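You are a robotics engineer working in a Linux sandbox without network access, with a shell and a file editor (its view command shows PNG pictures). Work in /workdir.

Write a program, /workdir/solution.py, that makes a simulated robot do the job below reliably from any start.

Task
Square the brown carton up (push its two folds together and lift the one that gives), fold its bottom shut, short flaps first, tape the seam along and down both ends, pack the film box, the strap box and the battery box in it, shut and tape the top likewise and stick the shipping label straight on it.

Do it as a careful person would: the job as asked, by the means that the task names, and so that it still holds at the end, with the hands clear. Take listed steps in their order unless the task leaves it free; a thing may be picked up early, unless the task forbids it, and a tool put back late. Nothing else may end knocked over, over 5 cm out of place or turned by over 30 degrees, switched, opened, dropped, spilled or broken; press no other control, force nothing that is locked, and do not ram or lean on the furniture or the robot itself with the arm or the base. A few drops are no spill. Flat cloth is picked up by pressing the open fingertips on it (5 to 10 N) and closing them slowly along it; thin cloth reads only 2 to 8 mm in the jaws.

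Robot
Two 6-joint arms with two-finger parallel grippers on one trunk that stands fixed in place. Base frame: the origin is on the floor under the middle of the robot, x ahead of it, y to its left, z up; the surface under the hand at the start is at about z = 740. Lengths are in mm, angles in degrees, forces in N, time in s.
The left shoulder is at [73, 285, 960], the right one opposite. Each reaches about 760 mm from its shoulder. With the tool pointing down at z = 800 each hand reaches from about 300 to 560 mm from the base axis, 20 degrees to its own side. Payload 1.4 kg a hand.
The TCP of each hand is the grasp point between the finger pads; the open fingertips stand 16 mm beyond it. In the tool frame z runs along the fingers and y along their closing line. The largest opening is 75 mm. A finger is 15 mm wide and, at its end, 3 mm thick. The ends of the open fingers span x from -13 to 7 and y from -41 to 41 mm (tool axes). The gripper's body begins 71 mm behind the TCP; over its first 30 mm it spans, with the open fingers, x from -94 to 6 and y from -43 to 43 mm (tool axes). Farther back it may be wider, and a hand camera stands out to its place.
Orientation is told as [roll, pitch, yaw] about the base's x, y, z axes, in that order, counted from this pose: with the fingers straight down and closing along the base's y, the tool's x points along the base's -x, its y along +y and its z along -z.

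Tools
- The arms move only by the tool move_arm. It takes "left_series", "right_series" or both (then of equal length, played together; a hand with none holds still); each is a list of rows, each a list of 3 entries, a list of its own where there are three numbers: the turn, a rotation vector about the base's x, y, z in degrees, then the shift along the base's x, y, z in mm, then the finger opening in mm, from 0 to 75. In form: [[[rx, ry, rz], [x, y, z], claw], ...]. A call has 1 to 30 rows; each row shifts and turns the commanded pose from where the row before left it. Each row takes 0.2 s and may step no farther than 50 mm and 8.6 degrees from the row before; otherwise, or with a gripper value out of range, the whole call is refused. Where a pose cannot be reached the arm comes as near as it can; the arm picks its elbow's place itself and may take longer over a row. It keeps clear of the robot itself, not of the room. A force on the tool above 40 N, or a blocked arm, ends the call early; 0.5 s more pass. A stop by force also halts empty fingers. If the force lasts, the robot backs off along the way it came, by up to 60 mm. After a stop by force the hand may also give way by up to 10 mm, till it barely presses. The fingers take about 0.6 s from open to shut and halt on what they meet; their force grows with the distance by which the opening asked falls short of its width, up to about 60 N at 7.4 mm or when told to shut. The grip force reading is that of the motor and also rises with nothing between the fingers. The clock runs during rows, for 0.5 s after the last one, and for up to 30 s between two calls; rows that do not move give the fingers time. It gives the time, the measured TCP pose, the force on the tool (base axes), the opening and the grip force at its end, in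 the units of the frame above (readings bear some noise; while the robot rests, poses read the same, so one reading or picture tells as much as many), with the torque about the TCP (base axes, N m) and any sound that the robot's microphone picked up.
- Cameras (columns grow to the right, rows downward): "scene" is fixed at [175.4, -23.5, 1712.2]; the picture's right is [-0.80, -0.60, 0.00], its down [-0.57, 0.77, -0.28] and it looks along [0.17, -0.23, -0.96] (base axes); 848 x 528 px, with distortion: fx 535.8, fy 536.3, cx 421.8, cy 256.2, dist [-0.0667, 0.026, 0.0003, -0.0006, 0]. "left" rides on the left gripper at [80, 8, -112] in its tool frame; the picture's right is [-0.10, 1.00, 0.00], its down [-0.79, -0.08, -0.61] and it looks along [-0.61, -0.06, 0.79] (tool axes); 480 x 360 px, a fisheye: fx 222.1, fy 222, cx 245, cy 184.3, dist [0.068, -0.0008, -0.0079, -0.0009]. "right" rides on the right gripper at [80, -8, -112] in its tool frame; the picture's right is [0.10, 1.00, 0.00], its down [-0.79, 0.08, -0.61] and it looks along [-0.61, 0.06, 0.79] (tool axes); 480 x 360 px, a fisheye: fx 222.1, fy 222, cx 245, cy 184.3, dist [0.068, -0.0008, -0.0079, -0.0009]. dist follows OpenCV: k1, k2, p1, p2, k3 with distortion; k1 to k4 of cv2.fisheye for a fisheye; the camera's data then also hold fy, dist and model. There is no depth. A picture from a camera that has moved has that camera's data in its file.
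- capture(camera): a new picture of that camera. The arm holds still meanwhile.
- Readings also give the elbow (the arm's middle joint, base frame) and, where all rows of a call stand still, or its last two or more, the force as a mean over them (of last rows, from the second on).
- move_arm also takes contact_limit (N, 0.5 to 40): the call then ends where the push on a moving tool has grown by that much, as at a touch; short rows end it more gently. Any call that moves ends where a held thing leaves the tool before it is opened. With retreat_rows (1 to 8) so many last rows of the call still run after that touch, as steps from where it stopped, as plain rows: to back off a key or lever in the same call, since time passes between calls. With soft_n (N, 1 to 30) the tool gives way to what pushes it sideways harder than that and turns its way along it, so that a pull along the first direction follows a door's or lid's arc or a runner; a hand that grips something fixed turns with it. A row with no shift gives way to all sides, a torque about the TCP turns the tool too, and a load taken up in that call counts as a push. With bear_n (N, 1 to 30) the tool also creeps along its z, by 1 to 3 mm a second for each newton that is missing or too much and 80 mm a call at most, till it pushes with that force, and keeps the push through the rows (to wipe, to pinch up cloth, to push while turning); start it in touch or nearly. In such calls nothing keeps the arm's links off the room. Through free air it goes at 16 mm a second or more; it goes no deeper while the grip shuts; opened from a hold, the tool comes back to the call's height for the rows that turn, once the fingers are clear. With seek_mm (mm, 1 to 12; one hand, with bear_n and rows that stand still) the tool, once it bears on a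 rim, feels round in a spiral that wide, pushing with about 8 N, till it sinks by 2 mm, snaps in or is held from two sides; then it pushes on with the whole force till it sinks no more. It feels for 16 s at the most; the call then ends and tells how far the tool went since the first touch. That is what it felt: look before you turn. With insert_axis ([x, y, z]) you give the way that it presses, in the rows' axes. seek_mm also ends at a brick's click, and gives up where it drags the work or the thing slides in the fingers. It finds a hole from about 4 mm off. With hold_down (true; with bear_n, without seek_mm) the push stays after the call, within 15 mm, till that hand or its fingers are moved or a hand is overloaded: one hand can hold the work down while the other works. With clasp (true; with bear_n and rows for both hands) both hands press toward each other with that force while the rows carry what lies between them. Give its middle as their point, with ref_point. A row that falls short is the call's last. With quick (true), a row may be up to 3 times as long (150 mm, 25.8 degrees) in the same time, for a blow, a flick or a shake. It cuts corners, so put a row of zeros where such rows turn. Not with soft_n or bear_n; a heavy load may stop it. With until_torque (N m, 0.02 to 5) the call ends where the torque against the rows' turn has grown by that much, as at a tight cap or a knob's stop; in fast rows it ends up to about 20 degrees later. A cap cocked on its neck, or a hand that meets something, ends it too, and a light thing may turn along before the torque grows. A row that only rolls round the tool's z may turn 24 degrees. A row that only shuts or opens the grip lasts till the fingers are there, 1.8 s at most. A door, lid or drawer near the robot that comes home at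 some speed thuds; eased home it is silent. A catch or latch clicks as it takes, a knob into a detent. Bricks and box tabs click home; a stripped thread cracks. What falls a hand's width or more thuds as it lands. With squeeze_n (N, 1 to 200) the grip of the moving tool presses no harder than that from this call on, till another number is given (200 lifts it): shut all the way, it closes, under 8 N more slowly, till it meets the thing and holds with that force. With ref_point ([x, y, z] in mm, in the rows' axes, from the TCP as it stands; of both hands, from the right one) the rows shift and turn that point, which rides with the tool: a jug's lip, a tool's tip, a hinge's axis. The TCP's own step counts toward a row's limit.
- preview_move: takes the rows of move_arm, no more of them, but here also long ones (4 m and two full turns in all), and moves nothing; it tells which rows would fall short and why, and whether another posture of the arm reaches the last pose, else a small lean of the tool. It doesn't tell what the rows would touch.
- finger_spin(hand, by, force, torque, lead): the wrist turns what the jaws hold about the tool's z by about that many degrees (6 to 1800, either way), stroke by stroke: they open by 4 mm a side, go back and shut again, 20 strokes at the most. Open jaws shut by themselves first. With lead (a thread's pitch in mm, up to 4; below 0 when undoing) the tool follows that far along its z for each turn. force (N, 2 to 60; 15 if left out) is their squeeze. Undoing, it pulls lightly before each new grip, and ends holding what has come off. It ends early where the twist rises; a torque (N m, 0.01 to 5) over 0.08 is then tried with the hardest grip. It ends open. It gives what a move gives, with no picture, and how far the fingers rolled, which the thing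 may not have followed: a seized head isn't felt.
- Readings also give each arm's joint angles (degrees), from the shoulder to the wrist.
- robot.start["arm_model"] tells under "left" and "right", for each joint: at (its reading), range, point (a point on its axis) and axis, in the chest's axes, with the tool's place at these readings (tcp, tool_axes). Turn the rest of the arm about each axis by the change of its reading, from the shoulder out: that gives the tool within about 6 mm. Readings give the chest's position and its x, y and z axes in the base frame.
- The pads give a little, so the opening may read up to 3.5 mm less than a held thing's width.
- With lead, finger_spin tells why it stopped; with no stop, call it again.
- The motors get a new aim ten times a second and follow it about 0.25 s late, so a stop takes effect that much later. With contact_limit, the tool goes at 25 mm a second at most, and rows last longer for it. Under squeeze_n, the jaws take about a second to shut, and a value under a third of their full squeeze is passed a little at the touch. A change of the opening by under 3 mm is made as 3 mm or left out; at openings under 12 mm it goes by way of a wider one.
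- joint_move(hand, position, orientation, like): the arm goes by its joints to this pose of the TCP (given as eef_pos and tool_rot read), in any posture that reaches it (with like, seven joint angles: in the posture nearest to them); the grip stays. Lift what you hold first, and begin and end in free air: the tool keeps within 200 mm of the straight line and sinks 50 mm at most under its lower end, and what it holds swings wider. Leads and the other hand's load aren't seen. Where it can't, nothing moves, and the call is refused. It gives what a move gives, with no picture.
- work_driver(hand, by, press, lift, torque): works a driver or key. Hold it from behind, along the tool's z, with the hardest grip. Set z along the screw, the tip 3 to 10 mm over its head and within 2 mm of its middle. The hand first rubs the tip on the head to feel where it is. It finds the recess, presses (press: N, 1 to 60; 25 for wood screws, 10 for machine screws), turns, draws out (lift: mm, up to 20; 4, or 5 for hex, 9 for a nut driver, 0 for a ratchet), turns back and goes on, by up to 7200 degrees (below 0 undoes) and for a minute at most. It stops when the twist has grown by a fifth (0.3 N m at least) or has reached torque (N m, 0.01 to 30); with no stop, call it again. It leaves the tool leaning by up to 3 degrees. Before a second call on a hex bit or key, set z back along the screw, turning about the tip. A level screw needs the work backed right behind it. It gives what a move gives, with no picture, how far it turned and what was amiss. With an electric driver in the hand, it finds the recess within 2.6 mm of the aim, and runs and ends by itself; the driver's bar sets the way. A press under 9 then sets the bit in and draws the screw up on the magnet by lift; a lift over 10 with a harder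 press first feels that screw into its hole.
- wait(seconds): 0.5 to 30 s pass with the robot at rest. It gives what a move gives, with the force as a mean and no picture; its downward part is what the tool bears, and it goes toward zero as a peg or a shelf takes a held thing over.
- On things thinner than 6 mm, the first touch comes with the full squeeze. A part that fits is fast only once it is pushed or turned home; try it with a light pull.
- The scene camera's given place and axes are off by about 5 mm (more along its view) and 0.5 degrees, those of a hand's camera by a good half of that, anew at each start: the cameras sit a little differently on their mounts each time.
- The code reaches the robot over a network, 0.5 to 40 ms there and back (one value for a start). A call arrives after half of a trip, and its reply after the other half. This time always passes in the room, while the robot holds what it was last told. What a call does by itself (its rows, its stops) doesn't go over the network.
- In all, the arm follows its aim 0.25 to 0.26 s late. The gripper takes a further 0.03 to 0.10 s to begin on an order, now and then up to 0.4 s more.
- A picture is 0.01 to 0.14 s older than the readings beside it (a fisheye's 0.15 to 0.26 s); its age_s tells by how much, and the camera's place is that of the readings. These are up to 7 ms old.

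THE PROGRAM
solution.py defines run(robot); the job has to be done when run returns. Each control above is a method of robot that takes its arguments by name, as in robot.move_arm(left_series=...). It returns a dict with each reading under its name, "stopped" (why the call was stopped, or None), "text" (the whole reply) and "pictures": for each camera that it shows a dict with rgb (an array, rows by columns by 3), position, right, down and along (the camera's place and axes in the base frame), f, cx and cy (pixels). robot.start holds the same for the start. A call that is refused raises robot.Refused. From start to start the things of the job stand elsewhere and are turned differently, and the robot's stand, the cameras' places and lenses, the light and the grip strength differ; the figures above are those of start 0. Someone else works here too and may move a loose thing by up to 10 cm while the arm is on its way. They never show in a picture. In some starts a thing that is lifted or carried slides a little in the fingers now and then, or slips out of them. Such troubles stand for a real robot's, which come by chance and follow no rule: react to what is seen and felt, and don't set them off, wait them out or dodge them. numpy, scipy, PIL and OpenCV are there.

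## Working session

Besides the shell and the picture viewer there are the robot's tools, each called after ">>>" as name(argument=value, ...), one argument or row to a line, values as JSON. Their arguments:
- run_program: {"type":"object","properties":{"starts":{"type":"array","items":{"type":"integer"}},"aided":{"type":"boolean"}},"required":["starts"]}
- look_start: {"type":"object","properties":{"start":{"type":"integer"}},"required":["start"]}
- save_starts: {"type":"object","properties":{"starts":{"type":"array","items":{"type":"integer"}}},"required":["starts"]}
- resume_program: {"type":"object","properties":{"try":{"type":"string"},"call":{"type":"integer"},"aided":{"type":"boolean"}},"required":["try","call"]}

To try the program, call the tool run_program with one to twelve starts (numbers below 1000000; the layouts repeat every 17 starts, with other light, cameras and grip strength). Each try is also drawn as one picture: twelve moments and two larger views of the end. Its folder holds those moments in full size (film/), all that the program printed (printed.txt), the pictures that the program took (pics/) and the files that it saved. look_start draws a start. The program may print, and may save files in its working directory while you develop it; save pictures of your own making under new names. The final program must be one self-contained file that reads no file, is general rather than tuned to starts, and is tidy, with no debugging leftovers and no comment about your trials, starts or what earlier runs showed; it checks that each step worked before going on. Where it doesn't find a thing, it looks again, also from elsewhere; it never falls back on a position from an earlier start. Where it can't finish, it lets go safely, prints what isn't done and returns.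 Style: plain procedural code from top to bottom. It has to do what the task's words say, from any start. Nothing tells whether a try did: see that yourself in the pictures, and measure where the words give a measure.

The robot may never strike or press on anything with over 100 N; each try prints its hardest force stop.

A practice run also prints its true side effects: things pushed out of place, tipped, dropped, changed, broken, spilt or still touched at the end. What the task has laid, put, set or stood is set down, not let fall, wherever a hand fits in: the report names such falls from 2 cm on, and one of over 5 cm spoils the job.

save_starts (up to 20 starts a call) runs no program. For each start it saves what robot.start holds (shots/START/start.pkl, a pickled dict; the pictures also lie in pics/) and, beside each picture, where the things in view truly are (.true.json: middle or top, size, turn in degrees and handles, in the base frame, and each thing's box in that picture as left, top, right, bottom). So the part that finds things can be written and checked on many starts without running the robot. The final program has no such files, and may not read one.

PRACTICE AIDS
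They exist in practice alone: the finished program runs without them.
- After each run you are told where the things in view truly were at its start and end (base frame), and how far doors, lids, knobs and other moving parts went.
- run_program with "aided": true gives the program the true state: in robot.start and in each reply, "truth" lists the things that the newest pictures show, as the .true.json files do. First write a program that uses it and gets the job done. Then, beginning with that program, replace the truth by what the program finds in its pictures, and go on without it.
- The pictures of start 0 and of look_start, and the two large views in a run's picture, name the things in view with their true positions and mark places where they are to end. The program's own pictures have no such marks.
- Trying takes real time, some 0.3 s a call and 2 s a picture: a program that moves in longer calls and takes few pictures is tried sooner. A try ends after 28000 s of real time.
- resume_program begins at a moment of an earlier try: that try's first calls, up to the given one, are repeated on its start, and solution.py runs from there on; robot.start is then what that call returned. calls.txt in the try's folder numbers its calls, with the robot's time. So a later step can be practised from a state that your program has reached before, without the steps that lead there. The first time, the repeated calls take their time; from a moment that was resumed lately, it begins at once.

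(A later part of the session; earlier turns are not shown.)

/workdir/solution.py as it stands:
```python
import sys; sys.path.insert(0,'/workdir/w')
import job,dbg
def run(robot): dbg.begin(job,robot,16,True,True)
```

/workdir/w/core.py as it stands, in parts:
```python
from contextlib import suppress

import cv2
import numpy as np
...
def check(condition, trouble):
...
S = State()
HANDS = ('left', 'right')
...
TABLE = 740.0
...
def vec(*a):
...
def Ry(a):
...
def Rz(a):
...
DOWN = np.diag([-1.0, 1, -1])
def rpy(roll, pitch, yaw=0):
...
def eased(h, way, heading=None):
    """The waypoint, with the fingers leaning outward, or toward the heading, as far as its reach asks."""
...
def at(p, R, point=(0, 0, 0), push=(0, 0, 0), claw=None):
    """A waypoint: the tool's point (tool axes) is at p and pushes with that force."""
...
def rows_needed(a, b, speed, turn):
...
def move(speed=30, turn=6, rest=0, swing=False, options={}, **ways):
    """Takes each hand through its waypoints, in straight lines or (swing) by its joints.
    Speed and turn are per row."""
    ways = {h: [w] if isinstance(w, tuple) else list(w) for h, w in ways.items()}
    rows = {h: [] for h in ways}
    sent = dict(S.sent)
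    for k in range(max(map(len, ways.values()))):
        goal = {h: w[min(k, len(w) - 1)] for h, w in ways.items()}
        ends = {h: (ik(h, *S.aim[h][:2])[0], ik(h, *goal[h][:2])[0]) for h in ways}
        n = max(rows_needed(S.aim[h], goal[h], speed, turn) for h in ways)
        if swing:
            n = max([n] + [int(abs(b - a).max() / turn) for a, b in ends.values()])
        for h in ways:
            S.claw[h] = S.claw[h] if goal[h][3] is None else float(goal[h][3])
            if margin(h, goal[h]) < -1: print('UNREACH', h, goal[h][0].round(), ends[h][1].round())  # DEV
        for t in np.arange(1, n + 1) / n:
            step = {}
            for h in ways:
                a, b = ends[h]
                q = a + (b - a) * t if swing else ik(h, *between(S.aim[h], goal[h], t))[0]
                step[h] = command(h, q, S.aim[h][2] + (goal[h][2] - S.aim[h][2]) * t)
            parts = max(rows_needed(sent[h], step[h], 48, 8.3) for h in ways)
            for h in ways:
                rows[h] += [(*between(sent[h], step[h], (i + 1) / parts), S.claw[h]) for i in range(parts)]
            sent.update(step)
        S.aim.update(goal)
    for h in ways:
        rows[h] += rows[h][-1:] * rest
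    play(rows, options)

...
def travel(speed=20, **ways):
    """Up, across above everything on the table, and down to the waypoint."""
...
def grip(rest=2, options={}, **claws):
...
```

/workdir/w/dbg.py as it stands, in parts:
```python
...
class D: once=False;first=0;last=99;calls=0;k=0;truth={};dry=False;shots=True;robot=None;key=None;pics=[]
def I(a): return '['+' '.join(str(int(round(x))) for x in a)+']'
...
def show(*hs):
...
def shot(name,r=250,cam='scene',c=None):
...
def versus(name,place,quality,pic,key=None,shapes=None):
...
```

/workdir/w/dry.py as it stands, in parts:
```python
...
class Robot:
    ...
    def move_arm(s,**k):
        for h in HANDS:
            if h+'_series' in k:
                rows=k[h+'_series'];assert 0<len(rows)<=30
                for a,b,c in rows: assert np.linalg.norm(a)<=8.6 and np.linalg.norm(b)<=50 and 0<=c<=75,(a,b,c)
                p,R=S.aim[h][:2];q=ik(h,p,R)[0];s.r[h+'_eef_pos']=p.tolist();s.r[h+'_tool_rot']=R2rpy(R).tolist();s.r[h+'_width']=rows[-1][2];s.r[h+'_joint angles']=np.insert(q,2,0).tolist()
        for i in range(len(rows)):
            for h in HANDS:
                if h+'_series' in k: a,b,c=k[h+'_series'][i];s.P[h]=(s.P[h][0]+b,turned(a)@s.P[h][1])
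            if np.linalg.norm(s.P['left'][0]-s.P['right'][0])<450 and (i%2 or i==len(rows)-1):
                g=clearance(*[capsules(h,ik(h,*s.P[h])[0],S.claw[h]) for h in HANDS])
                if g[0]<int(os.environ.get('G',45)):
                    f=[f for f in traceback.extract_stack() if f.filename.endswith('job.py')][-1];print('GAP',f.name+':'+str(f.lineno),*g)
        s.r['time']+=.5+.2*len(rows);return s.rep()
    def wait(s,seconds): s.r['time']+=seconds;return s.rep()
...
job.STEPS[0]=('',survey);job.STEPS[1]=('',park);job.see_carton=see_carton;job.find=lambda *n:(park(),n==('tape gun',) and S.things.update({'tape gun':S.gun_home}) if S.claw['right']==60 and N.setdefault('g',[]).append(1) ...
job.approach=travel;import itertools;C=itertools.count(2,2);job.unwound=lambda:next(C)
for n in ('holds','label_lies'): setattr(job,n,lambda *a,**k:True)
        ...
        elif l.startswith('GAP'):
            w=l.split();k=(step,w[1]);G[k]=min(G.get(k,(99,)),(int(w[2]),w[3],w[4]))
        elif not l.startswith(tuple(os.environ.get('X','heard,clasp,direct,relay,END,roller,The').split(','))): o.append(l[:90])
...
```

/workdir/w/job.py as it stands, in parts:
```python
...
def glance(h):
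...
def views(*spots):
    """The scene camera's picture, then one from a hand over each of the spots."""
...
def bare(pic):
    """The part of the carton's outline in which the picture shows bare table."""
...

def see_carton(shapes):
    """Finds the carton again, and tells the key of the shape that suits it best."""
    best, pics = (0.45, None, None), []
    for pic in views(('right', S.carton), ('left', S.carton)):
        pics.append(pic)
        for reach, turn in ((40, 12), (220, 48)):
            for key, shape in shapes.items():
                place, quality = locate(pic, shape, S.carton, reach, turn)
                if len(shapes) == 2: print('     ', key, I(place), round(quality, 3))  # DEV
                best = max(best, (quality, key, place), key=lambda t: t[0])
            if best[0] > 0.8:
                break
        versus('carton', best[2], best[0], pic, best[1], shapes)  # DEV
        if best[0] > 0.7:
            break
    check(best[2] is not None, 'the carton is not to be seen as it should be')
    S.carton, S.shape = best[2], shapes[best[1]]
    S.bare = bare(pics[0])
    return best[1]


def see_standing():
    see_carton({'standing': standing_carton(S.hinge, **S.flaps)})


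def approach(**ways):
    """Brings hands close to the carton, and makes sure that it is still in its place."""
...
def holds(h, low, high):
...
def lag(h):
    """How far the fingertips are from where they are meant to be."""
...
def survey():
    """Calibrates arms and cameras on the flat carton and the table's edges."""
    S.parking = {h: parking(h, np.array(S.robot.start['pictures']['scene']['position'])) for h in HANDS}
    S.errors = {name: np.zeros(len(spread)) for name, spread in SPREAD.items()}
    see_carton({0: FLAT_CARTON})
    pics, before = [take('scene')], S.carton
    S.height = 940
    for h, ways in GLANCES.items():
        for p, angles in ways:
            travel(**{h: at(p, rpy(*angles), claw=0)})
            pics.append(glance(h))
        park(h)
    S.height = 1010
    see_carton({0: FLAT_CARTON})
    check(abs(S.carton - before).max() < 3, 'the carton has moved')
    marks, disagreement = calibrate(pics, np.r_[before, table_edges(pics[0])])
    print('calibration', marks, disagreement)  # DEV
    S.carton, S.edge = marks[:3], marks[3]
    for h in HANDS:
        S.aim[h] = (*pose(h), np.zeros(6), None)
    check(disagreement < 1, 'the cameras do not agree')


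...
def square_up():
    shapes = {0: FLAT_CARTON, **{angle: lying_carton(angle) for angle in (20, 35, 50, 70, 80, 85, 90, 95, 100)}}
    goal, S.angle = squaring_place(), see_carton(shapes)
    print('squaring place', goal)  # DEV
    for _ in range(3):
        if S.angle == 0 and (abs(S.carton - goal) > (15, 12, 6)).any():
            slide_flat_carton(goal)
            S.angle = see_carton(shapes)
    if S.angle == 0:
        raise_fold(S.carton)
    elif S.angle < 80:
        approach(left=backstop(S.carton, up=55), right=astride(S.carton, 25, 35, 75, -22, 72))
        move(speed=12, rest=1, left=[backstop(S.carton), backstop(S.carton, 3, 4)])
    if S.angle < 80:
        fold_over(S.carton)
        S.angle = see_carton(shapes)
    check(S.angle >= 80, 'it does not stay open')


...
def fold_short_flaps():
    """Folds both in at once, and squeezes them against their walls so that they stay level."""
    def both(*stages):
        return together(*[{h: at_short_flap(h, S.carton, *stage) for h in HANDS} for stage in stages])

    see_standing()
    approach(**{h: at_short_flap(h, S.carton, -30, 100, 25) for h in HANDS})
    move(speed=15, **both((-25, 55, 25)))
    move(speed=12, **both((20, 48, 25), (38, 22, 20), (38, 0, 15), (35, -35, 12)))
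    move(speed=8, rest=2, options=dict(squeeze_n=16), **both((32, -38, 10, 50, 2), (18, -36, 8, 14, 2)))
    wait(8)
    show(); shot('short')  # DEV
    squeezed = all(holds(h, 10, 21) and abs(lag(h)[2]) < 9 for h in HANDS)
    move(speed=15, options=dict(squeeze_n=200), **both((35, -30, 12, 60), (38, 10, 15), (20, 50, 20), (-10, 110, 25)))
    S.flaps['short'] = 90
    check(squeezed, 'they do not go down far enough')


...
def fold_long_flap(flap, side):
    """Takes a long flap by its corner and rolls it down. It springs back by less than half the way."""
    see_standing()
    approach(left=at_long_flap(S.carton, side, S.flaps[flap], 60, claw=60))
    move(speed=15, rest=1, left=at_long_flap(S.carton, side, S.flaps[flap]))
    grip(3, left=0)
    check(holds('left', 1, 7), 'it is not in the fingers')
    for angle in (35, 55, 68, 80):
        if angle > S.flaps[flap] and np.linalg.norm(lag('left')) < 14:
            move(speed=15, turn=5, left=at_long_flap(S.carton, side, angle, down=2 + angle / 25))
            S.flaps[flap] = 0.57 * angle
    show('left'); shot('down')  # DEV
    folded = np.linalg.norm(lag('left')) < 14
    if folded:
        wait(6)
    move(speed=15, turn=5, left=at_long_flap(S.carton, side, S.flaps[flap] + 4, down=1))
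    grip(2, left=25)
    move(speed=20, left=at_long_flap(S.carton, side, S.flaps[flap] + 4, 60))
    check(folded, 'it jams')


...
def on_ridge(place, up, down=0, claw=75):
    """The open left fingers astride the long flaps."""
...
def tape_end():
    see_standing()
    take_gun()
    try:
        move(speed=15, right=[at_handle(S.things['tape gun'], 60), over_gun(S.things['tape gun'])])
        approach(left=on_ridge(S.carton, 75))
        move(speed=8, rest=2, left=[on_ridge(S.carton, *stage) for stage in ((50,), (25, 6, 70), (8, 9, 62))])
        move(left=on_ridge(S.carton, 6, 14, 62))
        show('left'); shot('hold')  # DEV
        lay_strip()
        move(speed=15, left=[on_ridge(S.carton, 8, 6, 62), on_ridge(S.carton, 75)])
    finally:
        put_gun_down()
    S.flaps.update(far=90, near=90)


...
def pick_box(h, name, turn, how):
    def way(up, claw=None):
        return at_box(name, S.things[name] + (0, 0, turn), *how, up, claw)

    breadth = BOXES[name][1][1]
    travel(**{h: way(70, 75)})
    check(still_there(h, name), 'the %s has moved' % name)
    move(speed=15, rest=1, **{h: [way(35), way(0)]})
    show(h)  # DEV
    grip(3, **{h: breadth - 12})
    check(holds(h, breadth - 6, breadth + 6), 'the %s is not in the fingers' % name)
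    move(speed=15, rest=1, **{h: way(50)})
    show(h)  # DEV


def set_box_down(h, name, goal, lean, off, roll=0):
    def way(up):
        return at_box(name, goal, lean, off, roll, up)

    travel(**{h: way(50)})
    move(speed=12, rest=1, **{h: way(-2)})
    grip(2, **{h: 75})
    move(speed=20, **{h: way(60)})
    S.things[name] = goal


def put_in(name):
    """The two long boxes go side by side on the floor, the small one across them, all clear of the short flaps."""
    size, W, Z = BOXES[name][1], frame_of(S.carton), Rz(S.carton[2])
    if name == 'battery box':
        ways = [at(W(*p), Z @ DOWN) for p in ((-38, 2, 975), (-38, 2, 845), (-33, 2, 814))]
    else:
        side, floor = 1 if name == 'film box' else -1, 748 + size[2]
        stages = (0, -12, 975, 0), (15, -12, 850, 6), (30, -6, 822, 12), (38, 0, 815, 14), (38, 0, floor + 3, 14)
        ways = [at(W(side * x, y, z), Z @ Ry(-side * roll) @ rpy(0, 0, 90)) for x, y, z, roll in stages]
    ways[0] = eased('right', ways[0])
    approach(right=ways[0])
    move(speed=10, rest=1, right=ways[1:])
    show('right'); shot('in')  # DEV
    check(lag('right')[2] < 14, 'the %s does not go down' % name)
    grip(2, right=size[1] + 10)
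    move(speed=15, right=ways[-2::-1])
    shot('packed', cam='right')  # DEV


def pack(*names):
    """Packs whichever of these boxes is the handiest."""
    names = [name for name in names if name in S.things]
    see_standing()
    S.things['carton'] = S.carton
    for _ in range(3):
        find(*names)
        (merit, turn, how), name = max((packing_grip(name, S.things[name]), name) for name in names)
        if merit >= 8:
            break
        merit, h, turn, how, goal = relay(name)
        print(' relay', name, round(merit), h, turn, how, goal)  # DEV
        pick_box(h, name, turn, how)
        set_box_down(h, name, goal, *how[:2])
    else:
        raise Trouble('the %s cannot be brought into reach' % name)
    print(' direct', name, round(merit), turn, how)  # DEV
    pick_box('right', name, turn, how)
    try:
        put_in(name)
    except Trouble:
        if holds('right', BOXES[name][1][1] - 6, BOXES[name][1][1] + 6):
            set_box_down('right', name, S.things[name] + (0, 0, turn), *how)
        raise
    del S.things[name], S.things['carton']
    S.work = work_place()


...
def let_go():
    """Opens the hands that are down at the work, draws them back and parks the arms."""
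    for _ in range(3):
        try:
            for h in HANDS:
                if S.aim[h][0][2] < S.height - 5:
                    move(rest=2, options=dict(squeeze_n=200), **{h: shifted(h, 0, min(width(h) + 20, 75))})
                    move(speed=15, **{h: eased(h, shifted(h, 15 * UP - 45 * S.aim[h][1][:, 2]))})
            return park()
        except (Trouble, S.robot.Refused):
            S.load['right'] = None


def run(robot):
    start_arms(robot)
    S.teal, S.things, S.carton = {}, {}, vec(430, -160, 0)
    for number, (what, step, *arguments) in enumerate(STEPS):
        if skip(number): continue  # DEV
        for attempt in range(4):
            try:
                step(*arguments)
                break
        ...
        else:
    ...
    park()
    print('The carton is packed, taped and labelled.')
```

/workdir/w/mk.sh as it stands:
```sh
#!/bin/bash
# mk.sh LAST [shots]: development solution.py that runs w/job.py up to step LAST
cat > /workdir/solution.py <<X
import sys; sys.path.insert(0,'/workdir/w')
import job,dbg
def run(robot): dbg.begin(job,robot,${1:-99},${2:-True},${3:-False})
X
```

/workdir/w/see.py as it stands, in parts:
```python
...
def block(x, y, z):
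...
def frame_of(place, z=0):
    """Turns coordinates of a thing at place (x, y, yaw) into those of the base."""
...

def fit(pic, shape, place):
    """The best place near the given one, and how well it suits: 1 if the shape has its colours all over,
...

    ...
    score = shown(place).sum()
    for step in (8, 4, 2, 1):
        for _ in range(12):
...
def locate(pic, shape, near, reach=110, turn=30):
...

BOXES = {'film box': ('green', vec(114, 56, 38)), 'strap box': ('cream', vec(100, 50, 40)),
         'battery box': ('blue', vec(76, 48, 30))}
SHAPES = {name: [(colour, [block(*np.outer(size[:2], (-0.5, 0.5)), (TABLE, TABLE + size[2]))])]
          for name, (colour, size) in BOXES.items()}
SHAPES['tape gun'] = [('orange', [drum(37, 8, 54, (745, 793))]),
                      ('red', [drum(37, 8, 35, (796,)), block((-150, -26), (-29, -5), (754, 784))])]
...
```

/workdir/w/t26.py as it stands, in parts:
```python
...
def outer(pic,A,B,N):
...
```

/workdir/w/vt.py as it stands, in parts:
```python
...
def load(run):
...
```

```bash
cd /workdir/w; sed -n '/== step 8/,$p' $(ls -d ../runs/* | tail -1)/log.txt | cut -c1-150 | grep -v "see label"
```

```text
== step 8 call 207 t 426.6
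  see carton scene [405 -164 6] q0.79 standing  [326 -166 866] -86.0 90
 l tip[516 -98 884] err[-2 3 0][0 0 0] F[-8 5 -2] w0.0
 r tip[340 -266 884] err[-2 0 0][0 0 0] F[6 -2 0] w0.0
    spun  babofl=90 bawa=91 frbofl=90 lebofl=95 letofl=1 lewa=89 ribofl=98 riwa=89 [399 -100 866] -176.0 90
  see carton scene [403 -178 -87] q0.82 standing  [398 -100 866] -176.0 90
== step 9 call 220 t 460.1
  see carton scene [403 -178 -87] q0.81 standing  [398 -100 866] -176.0 90
 l tip[480 -63 882] err[-4 3 -2][0 0 0] F[-9 4 -1] w0.0
 r tip[373 -303 882] err[-3 -2 -2][-1 0 0] F[6 -2 1] w0.0
    spun  babofl=90 bawa=91 frbofl=90 lebofl=95 letofl=1 lewa=89 ribofl=98 riwa=89 [489 -178 866] 94.0 90
  see carton scene [415 -183 -175] q0.78 standing  [489 -178 866] 94.0 90
== step 10 call 232 t 486.1
  see carton scene [415 -183 5] q0.78 standing  [489 -178 866] 94.0 90
  see tape gun right [411 -506 16] q0.63  true [408 -508 769] 16.0
 r tip[356 -538 750] err[-6 1 -4][0 1 -1] F[-1 -1 4] w21.8
 l tip[394 -95 913] err[-15 13 -7][3 3 0] F[1 5 22] w62.0
    hold  babofl=90 bawa=91 frbofl=90 frtofl=2 lebofl=95 lewa=89 ribofl=98 riwa=89 [493 -184 866] 94.0 90
 roller [1 -127 -35] [4 -11 -2] 21.8 1 left [-15 14 -8]
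 roller [4 -128 0] [0 -6 -10] 21.8 2 left [-15 14 -8]
 roller [5 -105 33] [0 -2 -10] 21.8 3 left [-15 14 -8]
 roller [-3 -94 19] [3 -3 5] 21.8 3 left [-15 13 -8]
 roller [5 46 19] [-2 -4 -2] 21.8 6 left [-15 14 -8]
    taped  babofl=91 bawa=91 frbofl=90 frtofl=2 lebofl=95 lewa=89 ribofl=98 riwa=89 [493 -184 866] 94.0 90
heard ['heard: rip', 'heard: rip', 'heard: rip', 'heard: rip, rip, rip', 'heard: snap']
== step 11 call 263 t 556.6
      standing [415 -192 6] 0.747
      lying [456 -199 10] 0.657
      standing [415 -192 6] 0.747
      lying [456 -199 10] 0.657
  see carton scene [415 -192 6] q0.75 standing  [489 -185 866] 94.0 90
clasp {'left': (np.float64(55.01878678239633), -75, 55), 'right': (np.float64(45.380575404923874), -80, 55)}
 l tip[398 -79 869] err[-6 0 3][-1 0 -1] F[-2 12 2] w0.0
 r tip[416 -299 860] err[-10 6 -6][1 2 1] F[1 -9 0] w0.0
    clasp  babofl=91 bawa=91 frbofl=90 frtofl=1 lebofl=95 letofl=1 lewa=89 ribofl=98 riwa=89 [488 -184 867] 94.0 90
 l tip[447 -67 820] err[-3 -1 4][0 0 0] F[-9 10 1] w0.0
 r tip[444 -287 822] err[-6 7 6][2 1 0] F[0 -8 5] w0.0
    carried  babofl=91 bawa=91 frbofl=90 frtofl=1 lebofl=94 letofl=1 lewa=89 ribofl=98 riwa=89 [442 -177 742] 91.0 0
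      standing [400 -168 0] 0.855
      lying [442 -173 1] 0.874
  see carton scene [442 -173 1] q0.87 lying  [442 -178 742] 90.0 0
== step 12 call 279 t 593.0
      lying [442 -173 1] 0.873
      upright [398 -161 -2] 0.848
  see carton scene [442 -173 1] q0.87 lying  [442 -178 742] 90.0 0
clasp {'left': (np.float64(39.22816457387142), -55, 55), 'right': (np.float64(52.81583741325784), -70, 55)}
 l tip[436 -61 823] err[-4 -2 4][-1 0 0] F[-2 10 -2] w0.0
 r tip[432 -281 812] err[-13 6 -7][1 2 1] F[1 -9 2] w0.0
    clasp  babofl=91 bawa=91 frbofl=90 frtofl=1 lebofl=94 letofl=1 lewa=89 ribofl=97 riwa=89 [441 -171 742] 90.0 0
 l tip[430 -66 796] err[0 0 4][0 -1 1] F[0 7 3] w0.0
 r tip[424 -286 799] err[-6 8 7][1 1 0] F[0 -5 4] w0.0
    carried  babofl=91 bawa=91 frbofl=90 frtofl=1 lebofl=93 letofl=1 lewa=89 ribofl=96 riwa=89 [348 -176 792] 90.0 90
      lying [468 -185 4] 0.837
      upright [425 -174 1] 0.893
  see carton scene [425 -174 1] q0.89 upright  [347 -176 792] 90.0 90
== step 13 call 293 t 622.0
  see carton scene [424 -173 1] q0.90 standing  [347 -176 792] 90.0 90
  see film box scene [535 67 -1] q0.87  true [532 69 759] 177.0
  see strap box scene [373 98 55] q0.89  true [370 99 760] 55.0
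 relay strap box 25 left 0 (0, 0, 0) [360.  90. 150.]
  see strap box left [374 97 55] q0.97  true [370 99 760] 55.0
 l tip[369 98 756] err[-5 1 -5][0 0 -1] F[0 -1 2] w74.6
 l tip[365 99 803] err[-9 2 -8][0 1 -1] F[0 0 -5] w48.4
  see film box scene [535 67 -1] q0.86  true [532 69 759] 177.0
  see strap box scene [782 -668 10] q0.20  true [350 95 760] 151.0
PARKLAG left [-4 4 -11]
  see strap box left [354 91 -30] q0.92  true [350 95 760] 151.0
 direct strap box 30 0 (0, 0, 0)
  see strap box right [351 95 -30] q0.97  true [350 95 760] 151.0
 r tip[345 96 761] err[-6 1 0][0 0 0] F[1 -1 2] w74.8
 r tip[342 92 802] err[-9 -3 -9][-1 1 0] F[0 0 -5] w48.2
 r tip[389 -166 779] err[6 8 4][2 -3 0] F[0 -1 4] w48.2
    in  babofl=91 bawa=91 lebofl=93 letofl=1 lewa=89 riwa=89 [344 -174 797] 90.0 91
    packed  babofl=90 batofl=-1 bawa=91 frbofl=90 lebofl=92 letofl=1 lewa=89 riwa=89 [340 -177 792] 92.0 90
== step 14 call 333 t 706.0
  see carton scene [419 -173 3] q0.91 standing  [340 -177 792] 92.0 90
  see film box scene [535 67 -1] q0.86  true [532 69 759] 177.0
 relay film box 24 left 180 (15, 0, 0) [450.  60. 150.]
  see film box left [539 67 -3] q0.80  true [532 69 759] 177.0
 l tip[539 67 758] err[-4 0 -1][0 0 -1] F[1 0 3] w75.0
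 l tip[534 70 796] err[-10 3 -14][0 2 -1] F[-1 0 -4] w55.4
  see film box scene [447 65 -29] q0.83  true [444 66 759] 150.0
 direct film box 26 0 (0, 0, 12)
  see film box right [447 66 -30] q0.79  true [444 66 759] 150.0
 r tip[440 73 759] err[-9 5 0][0 0 1] F[1 1 2] w75.0
 r tip[437 70 800] err[-11 1 -9][-1 1 1] F[-1 0 -5] w57.4
 r tip[463 -176 782] err[2 -5 9][-1 -2 -1] F[0 -1 7] w57.4
    in  babofl=90 batofl=-2 bawa=91 lebofl=90 letofl=1 lewa=89 ribofl=90 riwa=89 [340 -177 792] 92.0 90
    packed  babofl=90 bawa=91 frbofl=90 lebofl=90 letofl=1 lewa=89 riwa=89 [344 -176 792] 92.0 90
== step 15 call 371 t 786.5
  see carton scene [423 -173 2] q0.80 standing  [344 -176 792] 92.0 90
  see battery box scene [365 306 101] q0.81  true [363 308 755] 100.0
 relay battery box 24 left 0 (0, 0, 0) [300. 180. 180.]
  see battery box left [366 304 99] q0.83  true [363 308 755] 100.0
 l tip[361 305 745] err[-5 1 -6][0 1 0] F[2 1 2] w75.0
 l tip[363 303 797] err[-3 -1 -4][-1 1 0] F[0 0 -4] w47.3
  see battery box scene [324 -560 -2] q-0.21  true [293 187 755] -179.0
PARKLAG left [-3 1 -13]
  see battery box left [298 184 2] q0.82  true [293 187 755] -179.0
 direct battery box 21 180 (0, 22, -12)
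  see battery box right [299 192 1] q0.80  true [293 187 755] -179.0
 r tip[272 195 751] err[-5 0 0][-1 0 0] F[0 0 5] w75.0
 r tip[272 191 790] err[-5 -4 -12][-2 0 0] F[0 -1 -4] w49.3
 r tip[383 -175 807] err[-6 -3 9][-1 1 0] F[0 0 8] w49.3
    in  bawa=91 letofl=1 lewa=89 riwa=89 [344 -176 792] 92.0 90
    packed  bawa=91 lebofl=90 letofl=1 lewa=89 ribofl=90 riwa=89 [344 -176 792] 92.0 90
== step 16 call 413 t 873.8
  see carton scene [423 -173 2] q0.80 standing  [344 -176 792] 92.0 90
== step 17 call 416 t 879.4
The carton is packed, taped and labelled.
END t 879.4 calls 416
```

```bash
cd /workdir/w; python3 mont.py a.png 4 0.8 ../runs/079_start24/s*_in.png $(ls ../runs/079_start24/s*_carried.png | head -1) ../runs/079_start24/s*_packed.png $(ls ../runs/079_start24/s*_taped.png | tail -1)
```

```text
(no output)
```

View /workdir/w/a.png

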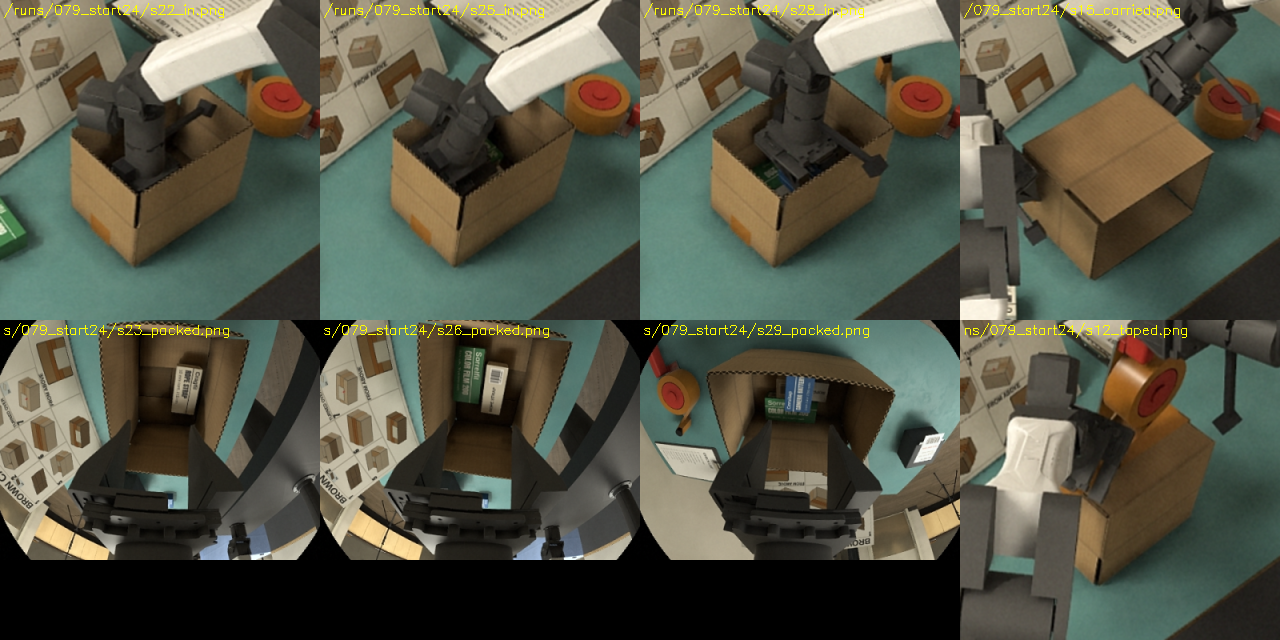

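```bash
cd /workdir/w; cat > ed.py <<'E'
"""tiny editing helper: with Ed('job.py') as e: e.rep(a,b); e.sub(start,end,new)"""
class Ed:
    def __init__(s,f): s.f=f;s.s=open(f).read()
    def __enter__(s): return s
    def __exit__(s,t,*a):
        if t is None: open(s.f,'w').write(s.s)
    def rep(s,a,b):
        assert a in s.s,a
        s.s=s.s.replace(a,b)
    def sub(s,a,b,new):
        i=s.s.index(a);j=s.s.index(b,i+1) if b else len(s.s)
        s.s=s.s[:i]+new+s.s[j:]
E
python3 - <<'E'
from ed import Ed
with Ed('see.py') as e:
    e.rep("def fit(pic, shape, place):","def fit(pic, shape, place, steps=(8, 4, 2, 1)):")
    e.rep("    for step in (8, 4, 2, 1):","    for step in steps:")
    e.rep("""SHAPES = {name: [(colour, [block(*np.outer(size[:2], (-0.5, 0.5)), (TABLE, TABLE + size[2]))])]
          for name, (colour, size) in BOXES.items()}
""","""SHAPES = {name: box_shape(name, TABLE) for name in BOXES}
""")
    e.rep("BOXES = {'film box'","""def box_shape(name, floor):
    colour, size = BOXES[name]
    return [(colour, [block(*np.outer(size[:2], (-0.5, 0.5)), (floor, floor + size[2]))])]


BOXES = {'film box'""")
with Ed('job.py') as e:
    e.sub("def see_carton","def see_standing",'''def see_carton(shapes):
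    """Finds the carton again, and tells the key of the shape that suits it best.
    If another shape suits nearly as well in another place, a second view decides."""
    fits, pics = [(0.45, None, None)], views(('right', S.carton), ('left', S.carton))
    scene = next(pics)
    for pic in chain([scene], pics):
        for reach, turn in ((40, 12), (220, 48)):
            if fits[0][0] < 0.74:
                fits += [(*locate(pic, shape, S.carton, reach, turn)[::-1], key) for key, shape in shapes.items()]
                fits.sort(key=lambda f: -f[0])
        if fits[0][2] is not None: versus('carton', fits[0][1], fits[0][0], pic, fits[0][2], shapes)  # DEV
        if fits[0][0] > 0.7:
            break
    quality, place, key = fits[0]
    check(key is not None, 'the carton is not to be seen as it should be')
    rivals = [f for f in fits if f[2] is not None and f[0] > quality - 0.08]
    if any(f[2] != key and np.hypot(*(f[1] - place)[:2]) > 15 for f in rivals):
        pic = next(pics, scene)
        print('   rivals', [(f[2], round(f[0], 2), round(fit(pic, shapes[f[2]], f[1], ())[1], 2)) for f in rivals])  # DEV
        quality, place, key = max(rivals, key=lambda f: f[0] + fit(pic, shapes[f[2]], f[1], ())[1])
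    S.carton, S.shape = place, shapes[key]
    S.bare = bare(scene)
    return key


''')
    e.rep("""    check(holds(h, breadth - 6, breadth + 6), 'the %s is not in the fingers' % name)
    move(speed=15, rest=1, **{h: way(50)})
    show(h)  # DEV
""","""    check(holds(h, breadth - 6, breadth + 6), 'the %s is not in the fingers' % name)
    S.load[h] = (1.5, vec(0, 0, 15))
    move(speed=15, rest=1, **{h: way(50)})
    show(h)  # DEV
""")
    e.rep("""    move(speed=12, rest=1, **{h: way(-2)})
""","""    move(speed=12, **{h: way(10)})
    S.load[h] = None
    move(speed=6, rest=1, **{h: way(0)})
""")
    e.sub("def put_in","def pack(",'''def berth(name):
    """A box's place in the carton and the height of its underside. The two long boxes lie side by side
    on the floor and the small one across them, all clear of the short flaps' sweep."""
    x, turn, floor = {'film box': (39, 90, 748), 'strap box': (-39, 90, 748), 'battery box': (-11, 0, 788)}[name]
    return vec(*frame_of(S.carton)(x, 0, 0)[:2], S.carton[2] + turn), floor


def put_in(name):
    size, W, Z = BOXES[name][1], frame_of(S.carton), Rz(S.carton[2])
    top = berth(name)[1] + size[2]
    if name == 'battery box':
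        ways = [at(W(x, 2, z), Z @ DOWN) for x, z in ((-38, 975), (-38, 845), (-33, top + 10), (-33, top - 3))]
    else:
        side = 1 if name == 'film box' else -1
        stages = (0, -12, 975, 0), (18, -12, 880, 6), (30, -8, 838, 10), (33, 0, 820, 10), (33, 0, top + 15, 10), (33, 0, top + 3, 10)
        ways = [at(W(side * x, y, z), Z @ Ry(-side * roll) @ rpy(0, 0, 90)) for x, y, z, roll in stages]
    ways[0] = eased('right', ways[0])
    approach(right=ways[0])
    move(speed=10, right=ways[1:-1])
    S.load['right'] = None
    move(speed=6, rest=1, right=ways[-1])
    show('right'); shot('in')  # DEV
    check(lag('right')[2] < 16, 'the %s does not go down' % name)
    grip(2, right=size[1] + 8)
    move(speed=15, right=ways[-2::-1])


def is_packed(name):
    travel(right=eased('right', at(frame_of(S.carton)(0, -12, 1010), rpy(0, 0, S.carton[2] + 90))))
    pic, (place, floor) = glance('right'), berth(name)
    found, quality = locate(pic, box_shape(name, floor), place, 40, 18)
    versus(name, found, quality, pic); print('   berth', I(place))  # DEV
    return quality > 0.4


''')
    e.rep("""    del S.things[name], S.things['carton']
""","""    check(is_packed(name), 'the %s is not to be seen in the carton' % name)
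    del S.things[name], S.things['carton']
""")
    e.rep("""            for h in HANDS:
                if S.aim[h][0][2] < S.height - 5:
""","""            for h in HANDS:
                S.load[h] = None
                if S.aim[h][0][2] < S.height - 5:
""")
    e.rep("""        except (Trouble, S.robot.Refused):
            S.load['right'] = None
""","")
    e.rep("""    for _ in range(3):
        try:
            for h in HANDS:""","""    for _ in range(3):
        with suppress(Trouble, S.robot.Refused):
            for h in HANDS:""")
    e.rep("    print('The carton is packed, taped and labelled.')\n","    if D.last < 25: return  # DEV\n    print('The carton is packed, taped and labelled.')\n")
with Ed('core.py') as e:
    e.rep("from contextlib import suppress\n","from contextlib import suppress\nfrom itertools import chain\n")
E
./mk.sh 99 True True
```

```text
(no output)
```

>>> resume_program(
  try="079_start24",
  call=279,
  aided=true,
)

```text
start 24: the program ran to its end; ended at 943 s after 170 calls; force stops 0; side effects: none; picture: runs/080_start24/film.png
truly, at the start (base frame, mm): brown carton middle [391.0, -138.0, 742.0], turned -86.0 degrees; film box middle [529.0, 60.0, 759.0], turned 175.0 degrees; brown carton inside top [346.0, -141.0, 818.0], turned -86.0 degrees; strap box middle [367.0, 78.0, 760.0], turned 55.0 degrees; battery box middle [363.0, 308.0, 755.0], turned 100.0 degrees; shipping label middle [500.0, 229.0, 815.0], turned -72.0 degrees; brown carton front bottom flap middle [302.0, -144.0, 742.0], turned to 0.0 degrees (shut 90.0, open 0.0); brown carton left wall middle [388.0, -103.0, 748.0], turned to 2.0 degrees (shut 90.0, open 0.0); brown carton left bottom flap middle [304.0, -109.0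, 748.0], turned to 0.0 degrees (shut 90.0, open 0.0); brown carton back wall middle [401.0, -288.0, 751.0], turned to 178.0 degrees (shut 90.0, open 0.0); brown carton back bottom flap middle [313.0, -294.0, 751.0], turned to 0.0 degrees (shut 90.0, open 0.0); brown carton left top flap middle [473.0, -97.0, 748.0], turned to 0.0 degrees (shut 90.0, open 0.0); brown carton front top flap middle [480.0, -132.0, 742.0], turned to 0.0 degrees (shut 90.0, open 0.0); brown carton back top flap middle [490.0, -281.0, 751.0], turned to 0.0 degrees (shut 90.0, open 0.0); red tape gun middle [414.0, -516.0, 769.0], turned 10.0 degrees; carton leaflet middle [739.0, -114.0, 873.0], turned -79.0 degrees
truly, at the end (base frame, mm): brown carton middle [341.0, -179.0, 792.0], turned 92.0 degrees; film box middle [448.0, -182.0, 766.0], turned 93.0 degrees; strap box middle [378.0, -182.0, 767.0], turned 93.0 degrees; battery box middle [400.0, -180.0, 802.0], turned -177.0 degrees; shipping label middle [500.0, 229.0, 815.0], turned -72.0 degrees
truly, parts that move: brown carton front bottom flap turns from 90 (shut) to 0 (open) degrees: 0 at the start, 0 to 90.6 on the way, 90.2 at the end; brown carton left wall turns from 90 (shut) to 0 (open) degrees: 2 at the start, 2 to 89.5 on the way, 88.8 at the end; brown carton left bottom flap turns from 90 (shut) to 0 (open) degrees: 0 at the start, 0 to 95.3 on the way, 89.9 at the end; brown carton back wall turns from 90 (shut) to 0 (open) degrees: 178 at the start, 90.5 to 178 on the way, 91.2 at the end; brown carton back bottom flap turns from 90 (shut) to 0 (open) degrees: 0 at the start, 0 to 90.7 on the way, 90.2 at the end; brown carton left top flap turns from 90 (shut) to 0 (open) degrees: 0 at the start, 0 to 134.1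 on the way, 80.3 at the end; brown carton front top flap turns from 90 (shut) to 0 (open) degrees: 0 at the start, -0.4 to 1.8 on the way, -0.4 at the end; brown carton back top flap turns from 90 (shut) to 0 (open) degrees: 0 at the start, -1.2 to 1.2 on the way, -1.2 at the end
```

```bash
cd /workdir/w; sed -E 's/ (ba|fr|le|ri)(bofl|wa)=[-0-9]+//g' $(ls -d ../runs/* | tail -1)/log.txt | cut -c1-130 | grep -vE "see label|^clasp|  clasp|carried|see (film|strap|batt).* scene"
```

```text
== step 12 call 279 t 593.0
  see carton scene [442 -173 1] q0.87 lying  [442 -178 742] 90.0 0
   rivals [('lying', np.float64(0.87), np.float64(0.84)), ('upright', np.float64(0.85), np.float64(0.66))]
 l tip[434 -62 825] err[-6 -3 6][-2 0 -1] F[-2 10 -1] w0.0
 r tip[433 -281 815] err[-11 6 -4][1 1 1] F[1 -9 3] w0.0
 l tip[428 -66 796] err[-2 0 4][0 0 1] F[1 6 4] w0.0
 r tip[424 -286 797] err[-6 8 5][2 0 0] F[-2 -4 4] w0.0
  see carton scene [422 -173 2] q0.90 upright  [345 -177 792] 90.0 90
   rivals [('upright', np.float64(0.9), np.float64(0.76)), ('lying', np.float64(0.84), np.float64(0.66))]
== step 13 call 301 t 640.2
  see carton scene [422 -173 1] q0.90 standing  [345 -177 792] 90.0 90
 relay strap box 25 left 0 (0, 0, 0) [360.  90. 150.]
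  see strap box left [374 96 55] q0.96  true [370 99 760] 55.0
 l tip[369 97 756] err[-5 1 -5][0 0 0] F[2 0 3] w74.6
 l tip[370 100 807] err[-4 4 -4][0 0 0] F[0 -1 -4] w48.4
 direct strap box 30 0 (0, 0, 0)
  see strap box right [353 96 -30] q0.97  true [352 95 760] 151.0
 r tip[344 100 761] err[-9 4 0][0 0 0] F[0 2 2] w74.8
 r tip[346 95 806] err[-7 -1 -5][-1 0 0] F[0 0 -5] w48.2
 r tip[386 -170 775] err[-1 4 0][1 -1 0] F[0 -1 3] w48.2
    in  letofl=1 [344 -179 792] 92.0 90
  see strap box right [386 -181 91] q0.89  true [384 -180 769] 91.0
   berth [383 -174 91]
== step 14 call 342 t 718.8
  see carton scene [418 -174 3] q0.91 standing  [340 -179 792] 92.0 90
 relay film box 24 left 180 (40, 0, 0) [450.  60. 150.]
  see film box left [538 68 -3] q0.80  true [532 69 759] 177.0
 l tip[544 69 759] err[-5 2 -3][0 0 0] F[0 -1 3] w75.0
 l tip[545 68 807] err[-3 1 -6][0 0 0] F[1 -1 -5] w55.4
 direct film box 26 0 (0, 0, 12)
  see film box right [447 65 -30] q0.78  true [444 65 759] 150.0
 r tip[440 72 758] err[-9 4 -1][0 0 1] F[1 2 3] w75.0
 r tip[443 69 806] err[-6 1 -3][0 -1 0] F[0 -1 -4] w57.4
 r tip[449 -170 771] err[-5 2 -2][0 0 0] F[1 -1 2] w57.2
    in  batofl=-1 letofl=1 [340 -179 792] 92.0 90
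  see film box right [450 -182 92] q0.83  true [448 -182 766] 93.0
   berth [457 -172 93]
== step 15 call 384 t 802.9
  see carton scene [420 -175 3] q0.83 standing  [341 -179 792] 92.0 90
 relay battery box 24 left 0 (0, 0, 0) [300. 180. 180.]
  see battery box left [367 305 99] q0.84  true [363 308 755] 100.0
 l tip[362 304 746] err[-5 -1 -5][-1 0 0] F[0 0 2] w75.0
 l tip[364 308 799] err[-3 3 -2][0 0 0] F[-1 1 -6] w47.3
PARKLAG left [-6 0 -11]
  see battery box left [300 181 3] q0.82  true [295 185 755] -179.0
 direct battery box 21 180 (0, 22, -12)
  see battery box right [300 188 1] q0.81  true [295 185 755] -179.0
 r tip[274 190 752] err[-4 -1 1][0 0 0] F[-1 -2 2] w75.0
 r tip[272 191 798] err[-6 0 -3][0 1 0] F[0 0 -3] w49.9
 r tip[383 -178 800] err[-4 -3 1][-1 1 0] F[2 1 5] w49.9
    in  batofl=-1 letofl=1 [341 -179 792] 92.0 90
  see battery box right [401 -176 4] q0.68  true [400 -179 802] -177.0
   berth [409 -176 3]
== step 16 call 430 t 896.6
  see carton scene [420 -175 3] q0.82 standing  [341 -179 792] 92.0 90
== step 17 call 433 t 907.2
  see carton scene [420 -175 3] q0.82 standing  [341 -179 792] 92.0 90
 l tip[406 -73 806] err[1 2 1][1 -1 2] F[-3 3 4] w12.8
 r tip[407 -271 803] err[-8 5 -1][1 1 0] F[5 0 0] w37.4
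    short  batofl=-1 letofl=134 ritofl=163 [341 -179 792] 92.0 90
Trying to fold the short top flaps: they do not go down far enough.
END t 943.3 calls 449
```

```bash
cd /workdir/w; grep -h "tofl" ../runs/059*/log.txt | head -8 | cut -c1-160; python3 - <<'E'
from ed import Ed
with Ed('job.py') as e:
    e.rep("    check(squeezed, 'they do not go down far enough')","    check(squeezed or S.hinge < 900, 'they do not go down far enough')")
    e.rep("            S.flaps[flap] = 0.57 * angle\n","            S.flaps[flap] = 0.57 * angle\n            show('left'); shot('fold')  # DEV\n")
    e.rep("    show('left'); shot('down')  # DEV\n","")
E
```

```text
   ang   babofl=89 bawa=92 frbofl=90 frtofl=-1 lebofl=90 letofl=93 lewa=88 ritofl=80 riwa=88 ('[488 -184 794]', -91.0, 91)
   ang 30  babofl=89 bawa=92 frtofl=29 lebofl=90 letofl=92 lewa=88 ritofl=80 riwa=88 ('[488 -183 794]', -91.0, 91)
   ang 60  babofl=89 bawa=93 frtofl=60 lebofl=90 letofl=92 lewa=87 ritofl=86 riwa=87 ('[488 -183 794]', -91.0, 91)
   ang 80  babofl=89 bawa=93 frtofl=80 lebofl=90 letofl=92 lewa=87 ritofl=89 riwa=87 ('[488 -182 794]', -90.0, 91)
   ang   babofl=89 bawa=93 frtofl=81 lebofl=90 letofl=92 lewa=87 ritofl=89 riwa=87 ('[488 -182 794]', -90.0, 90)
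   ang   babofl=89 bawa=93 frtofl=46 lebofl=90 letofl=92 lewa=87 ritofl=84 riwa=87 ('[485 -173 794]', -87.0, 91)
   ang   babofl=89 bawa=93 frtofl=46 lebofl=90 letofl=92 lewa=87 ritofl=84 riwa=87 ('[485 -173 794]', -87.0, 91)
   ang 30  batofl=27 bawa=91 frtofl=44 lebofl=90 letofl=92 lewa=89 ritofl=86 riwa=89 ('[490 -177 792]', -87.0, 89)
```

>>> resume_program(
  try="080_start24",
  call=433,
  aided=true,
)

```text
start 24: the program ran to its end; ended at 1058 s after 78 calls; force stops 0; side effects: none; picture: runs/081_start24/film.png
truly, at the start (base frame, mm): brown carton middle [391.0, -138.0, 742.0], turned -86.0 degrees; film box middle [529.0, 60.0, 759.0], turned 175.0 degrees; brown carton inside top [346.0, -141.0, 818.0], turned -86.0 degrees; strap box middle [367.0, 78.0, 760.0], turned 55.0 degrees; battery box middle [363.0, 308.0, 755.0], turned 100.0 degrees; shipping label middle [500.0, 229.0, 815.0], turned -72.0 degrees; brown carton front bottom flap middle [302.0, -144.0, 742.0], turned to 0.0 degrees (shut 90.0, open 0.0); brown carton left wall middle [388.0, -103.0, 748.0], turned to 2.0 degrees (shut 90.0, open 0.0); brown carton left bottom flap middle [304.0, -109.0, 748.0], turned to 0.0 degrees (shut 90.0, open 0.0); brown carton back wall middle [401.0, -288.0, 751.0], turned to 178.0 degrees (shut 90.0, open 0.0); brown carton back bottom flap middle [313.0, -294.0, 751.0], turned to 0.0 degrees (shut 90.0, open 0.0); brown carton left top flap middle [473.0, -97.0, 748.0], turned to 0.0 degrees (shut 90.0, open 0.0); brown carton front top flap middle [480.0, -132.0, 742.0], turned to 0.0 degrees (shut 90.0, open 0.0); brown carton back top flap middle [490.0, -281.0, 751.0], turned to 0.0 degrees (shut 90.0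, open 0.0); red tape gun middle [414.0, -516.0, 769.0], turned 10.0 degrees; carton leaflet middle [739.0, -114.0, 873.0], turned -79.0 degrees
truly, at the end (base frame, mm): brown carton middle [340.0, -188.0, 792.0], turned 97.0 degrees; film box middle [448.0, -181.0, 766.0], turned 97.0 degrees; battery box middle [399.0, -183.0, 802.0], turned -172.0 degrees; shipping label middle [500.0, 229.0, 815.0], turned -72.0 degrees
truly, parts that move: brown carton front bottom flap turns from 90 (shut) to 0 (open) degrees: 0 at the start, 0 to 90.1 on the way, 90 at the end; brown carton left wall turns from 90 (shut) to 0 (open) degrees: 2 at the start, 2 to 88.8 on the way, 88.8 at the end; brown carton left bottom flap turns from 90 (shut) to 0 (open) degrees: 0 at the start, 0 to 90 on the way, 89.7 at the end; brown carton back wall turns from 90 (shut) to 0 (open) degrees: 178 at the start, 91.2 to 178 on the way, 91.2 at the end; brown carton back bottom flap turns from 90 (shut) to 0 (open) degrees: 0 at the start, 0 to 0 on the way, 0 at the end; brown carton left top flap turns from 90 (shut) to 0 (open) degrees: 0 at the start, 0 to 134.1 on the way, 87.8 at the end; brown carton front top flap turns from 90 (shut) to 0 (open) degrees: 0 at the start, -0.4 to 85.9 on the way, 48.7 at the end; brown carton back top flap turns from 90 (shut) to 0 (open) degrees: 0 at the start, -1.2 to 84.4 on the way, 48.9 at the end
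```

```bash
cd /workdir/w; sed -E 's/ (ba|fr|le|ri)(bofl)=[-0-9]+//g' $(ls -d ../runs/* | tail -1)/log.txt | cut -c1-130 | grep -vE "^clasp|  clasp|carried|see (film|strap|batt).* scene"
```

```text
== step 17 call 433 t 907.2
  see carton scene [420 -175 3] q0.82 standing  [341 -179 792] 92.0 90
 l tip[406 -74 805] err[0 1 1][0 -1 1] F[-5 6 4] w14.7
 r tip[408 -270 803] err[-7 6 -1][1 1 0] F[4 0 0] w37.2
    short  batofl=-1 bawa=91 letofl=134 riwa=89 [341 -180 792] 92.0 90
== step 18 call 443 t 932.2
  see carton scene [419 -176 3] q0.83 standing  [341 -180 792] 92.0 90
 l tip[458 -86 887] err[-3 4 -1][0 1 1] F[4 -1 4] w2.6
    fold  batofl=33 bawa=92 letofl=82 lewa=88 ritofl=95 riwa=88 [339 -183 792] 94.0 90
 l tip[444 -87 872] err[-4 4 -4][0 1 0] F[-1 2 9] w2.6
    fold  batofl=54 bawa=92 letofl=86 ritofl=95 riwa=88 [340 -184 792] 93.0 90
 l tip[438 -87 860] err[-4 4 -4][0 0 0] F[0 1 7] w2.6
    fold  batofl=68 bawa=92 letofl=88 ritofl=95 riwa=88 [341 -184 792] 93.0 90
 l tip[435 -88 850] err[-4 4 -4][0 0 0] F[-3 5 9] w2.6
    fold  batofl=80 bawa=92 letofl=89 ritofl=95 riwa=88 [341 -184 792] 93.0 90
== step 19 call 463 t 966.1
  see carton scene [419 -178 4] q0.78 standing  [341 -187 792] 94.0 90
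 l tip[368 -97 887] err[1 1 -2][0 -2 0] F[-6 3 5] w2.6
    fold  batofl=46 bawa=91 frtofl=32 letofl=86 ritofl=95 riwa=89 [342 -191 792] 95.0 90
 l tip[383 -96 875] err[2 1 -1][0 -2 1] F[-4 3 6] w2.6
    fold  batofl=46 bawa=91 frtofl=53 letofl=88 ritofl=95 riwa=89 [342 -191 792] 95.0 90
 l tip[389 -95 863] err[4 2 -1][0 -2 1] F[-4 2 8] w2.6
    fold  batofl=46 bawa=91 frtofl=66 letofl=89 ritofl=95 riwa=89 [342 -191 792] 95.0 90
 l tip[392 -95 851] err[3 2 -2][0 -1 1] F[-2 2 8] w2.4
    fold  batofl=46 bawa=91 frtofl=79 letofl=89 ritofl=95 riwa=89 [343 -191 792] 95.0 90
== step 20 call 484 t 1004.3
  see carton scene [420 -180 5] q0.83 standing  [342 -189 792] 95.0 90
  see tape gun right [410 -501 17] q0.70  true [407 -502 769] 16.0
 r tip[355 -533 750] err[-7 1 -4][0 0 -1] F[-2 -1 4] w21.8
STOP row 2 (left hand): the arm was blocked (hand on something outside)
Trying to tape one end of the top: an arm was stopped on its way.
PARKLAG left [-10 11 -10]
END t 1058.0 calls 511
```

```bash
cd /workdir/w; python3 - <<'E'
from ed import Ed
with Ed('core.py') as e:
    e.rep("            parts = max(rows_needed(sent[h], step[h], 48, 8.3) for h in ways)","            parts = max(rows_needed(sent[h], step[h], 48 * stride, 8.3 * stride) for h in ways)")
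    e.rep("    sent = dict(S.sent)\n    for k in","    sent, stride = dict(S.sent), 3 if options.get('quick') else 1\n    for k in")
with Ed('job.py') as e:
    e.rep("    check(squeezed or S.hinge < 900, 'they do not go down far enough')","    check(squeezed, 'they do not go down far enough')")
    e.rep("    squeezed = all(holds(h, 10, 21) and abs(lag(h)[2]) < 9 for h in HANDS)","    packed = not any(name in S.things for name in BOXES)\n    squeezed = all(holds(h, 10, 44 if packed else 21) and abs(lag(h)[2]) < 10 for h in HANDS)")
    e.rep("            show('left'); shot('fold')  # DEV\n","")
    e.rep("    folded = np.linalg","    show('left'); shot('down')  # DEV\n    folded = np.linalg")
    e.rep("""((50,), (25, 6, 70), (8, 9, 62))])
        move(left=on_ridge(S.carton, 6, 14, 62))
""","""((50,), (25, 5, 70), (8, 7.5, 62))])
        move(options=dict(quick=True), left=on_ridge(S.carton, 6, 14, 62))
""")
    e.rep("        move(speed=15, left=[on_ridge(S.carton, 8, 6, 62), on_ridge(S.carton, 75)])","        move(options=dict(quick=True), left=on_ridge(S.carton, 8, 4, 62))\n        move(speed=15, left=on_ridge(S.carton, 75))")
    e.rep("stages = (0, -12, 975, 0), (18, -12, 880, 6), (30, -8, 838, 10), (33, 0, 820, 10), (33, 0, top + 15, 10), (33, 0, top + 3, 10)","stages = (0, -12, 975, 0), (18, -12, 880, 6), (30, -8, 838, 10), (33, -3, 820, 10), (33, -3, top + 15, 10), (33, -3, top + 3, 10)")
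with Ed('dry.py') as e:
    e.rep("assert np.linalg.norm(a)<=8.6 and np.linalg.norm(b)<=50","assert np.linalg.norm(a)<=8.6*(3 if k.get('quick') else 1) and np.linalg.norm(b)<=50*(3 if k.get('quick') else 1)")
    e.rep("        s.r['time']+=.5+.2*len(rows)","""        for h in HANDS:
            d=np.linalg.norm(s.P[h][0]-S.aim[h][0])
            if h+'_series' in k and len(rows)<30 and d>int(os.environ.get('LAG',999)):
                f=[f for f in traceback.extract_stack() if f.filename.endswith('job.py')][-1];print('GAP',f.name+':'+str(f.lineno)+h[0],-round(d),'lag','')
        s.r['time']+=.5+.2*len(rows)""")
    e.rep("(int(w[2]),w[3],w[4]))","(int(w[2]),w[3],w[-1]))")
    e.rep("job.approach=travel;","job.approach=travel;job.is_packed=lambda n:True;")
E
LAG=80 G=-99 N=0 python3 dry.py 7 12 | grep -vE "GAP (10|2[123]) "
```

```text
7 
     GAP 7 tape_end:503l -126 lag/lag 
     GAP 20 tape_end:503l -130 lag/lag 
12 
     GAP 2 raise_fold:254l -102 lag/lag 
     GAP 2 raise_fold:254r -170 lag/lag 
     GAP 5 fold_long_flap:381l -83 lag/lag 
     GAP 7 tape_end:503l -146 lag/lag 
     GAP 20 tape_end:503l -130 lag/lag 
```

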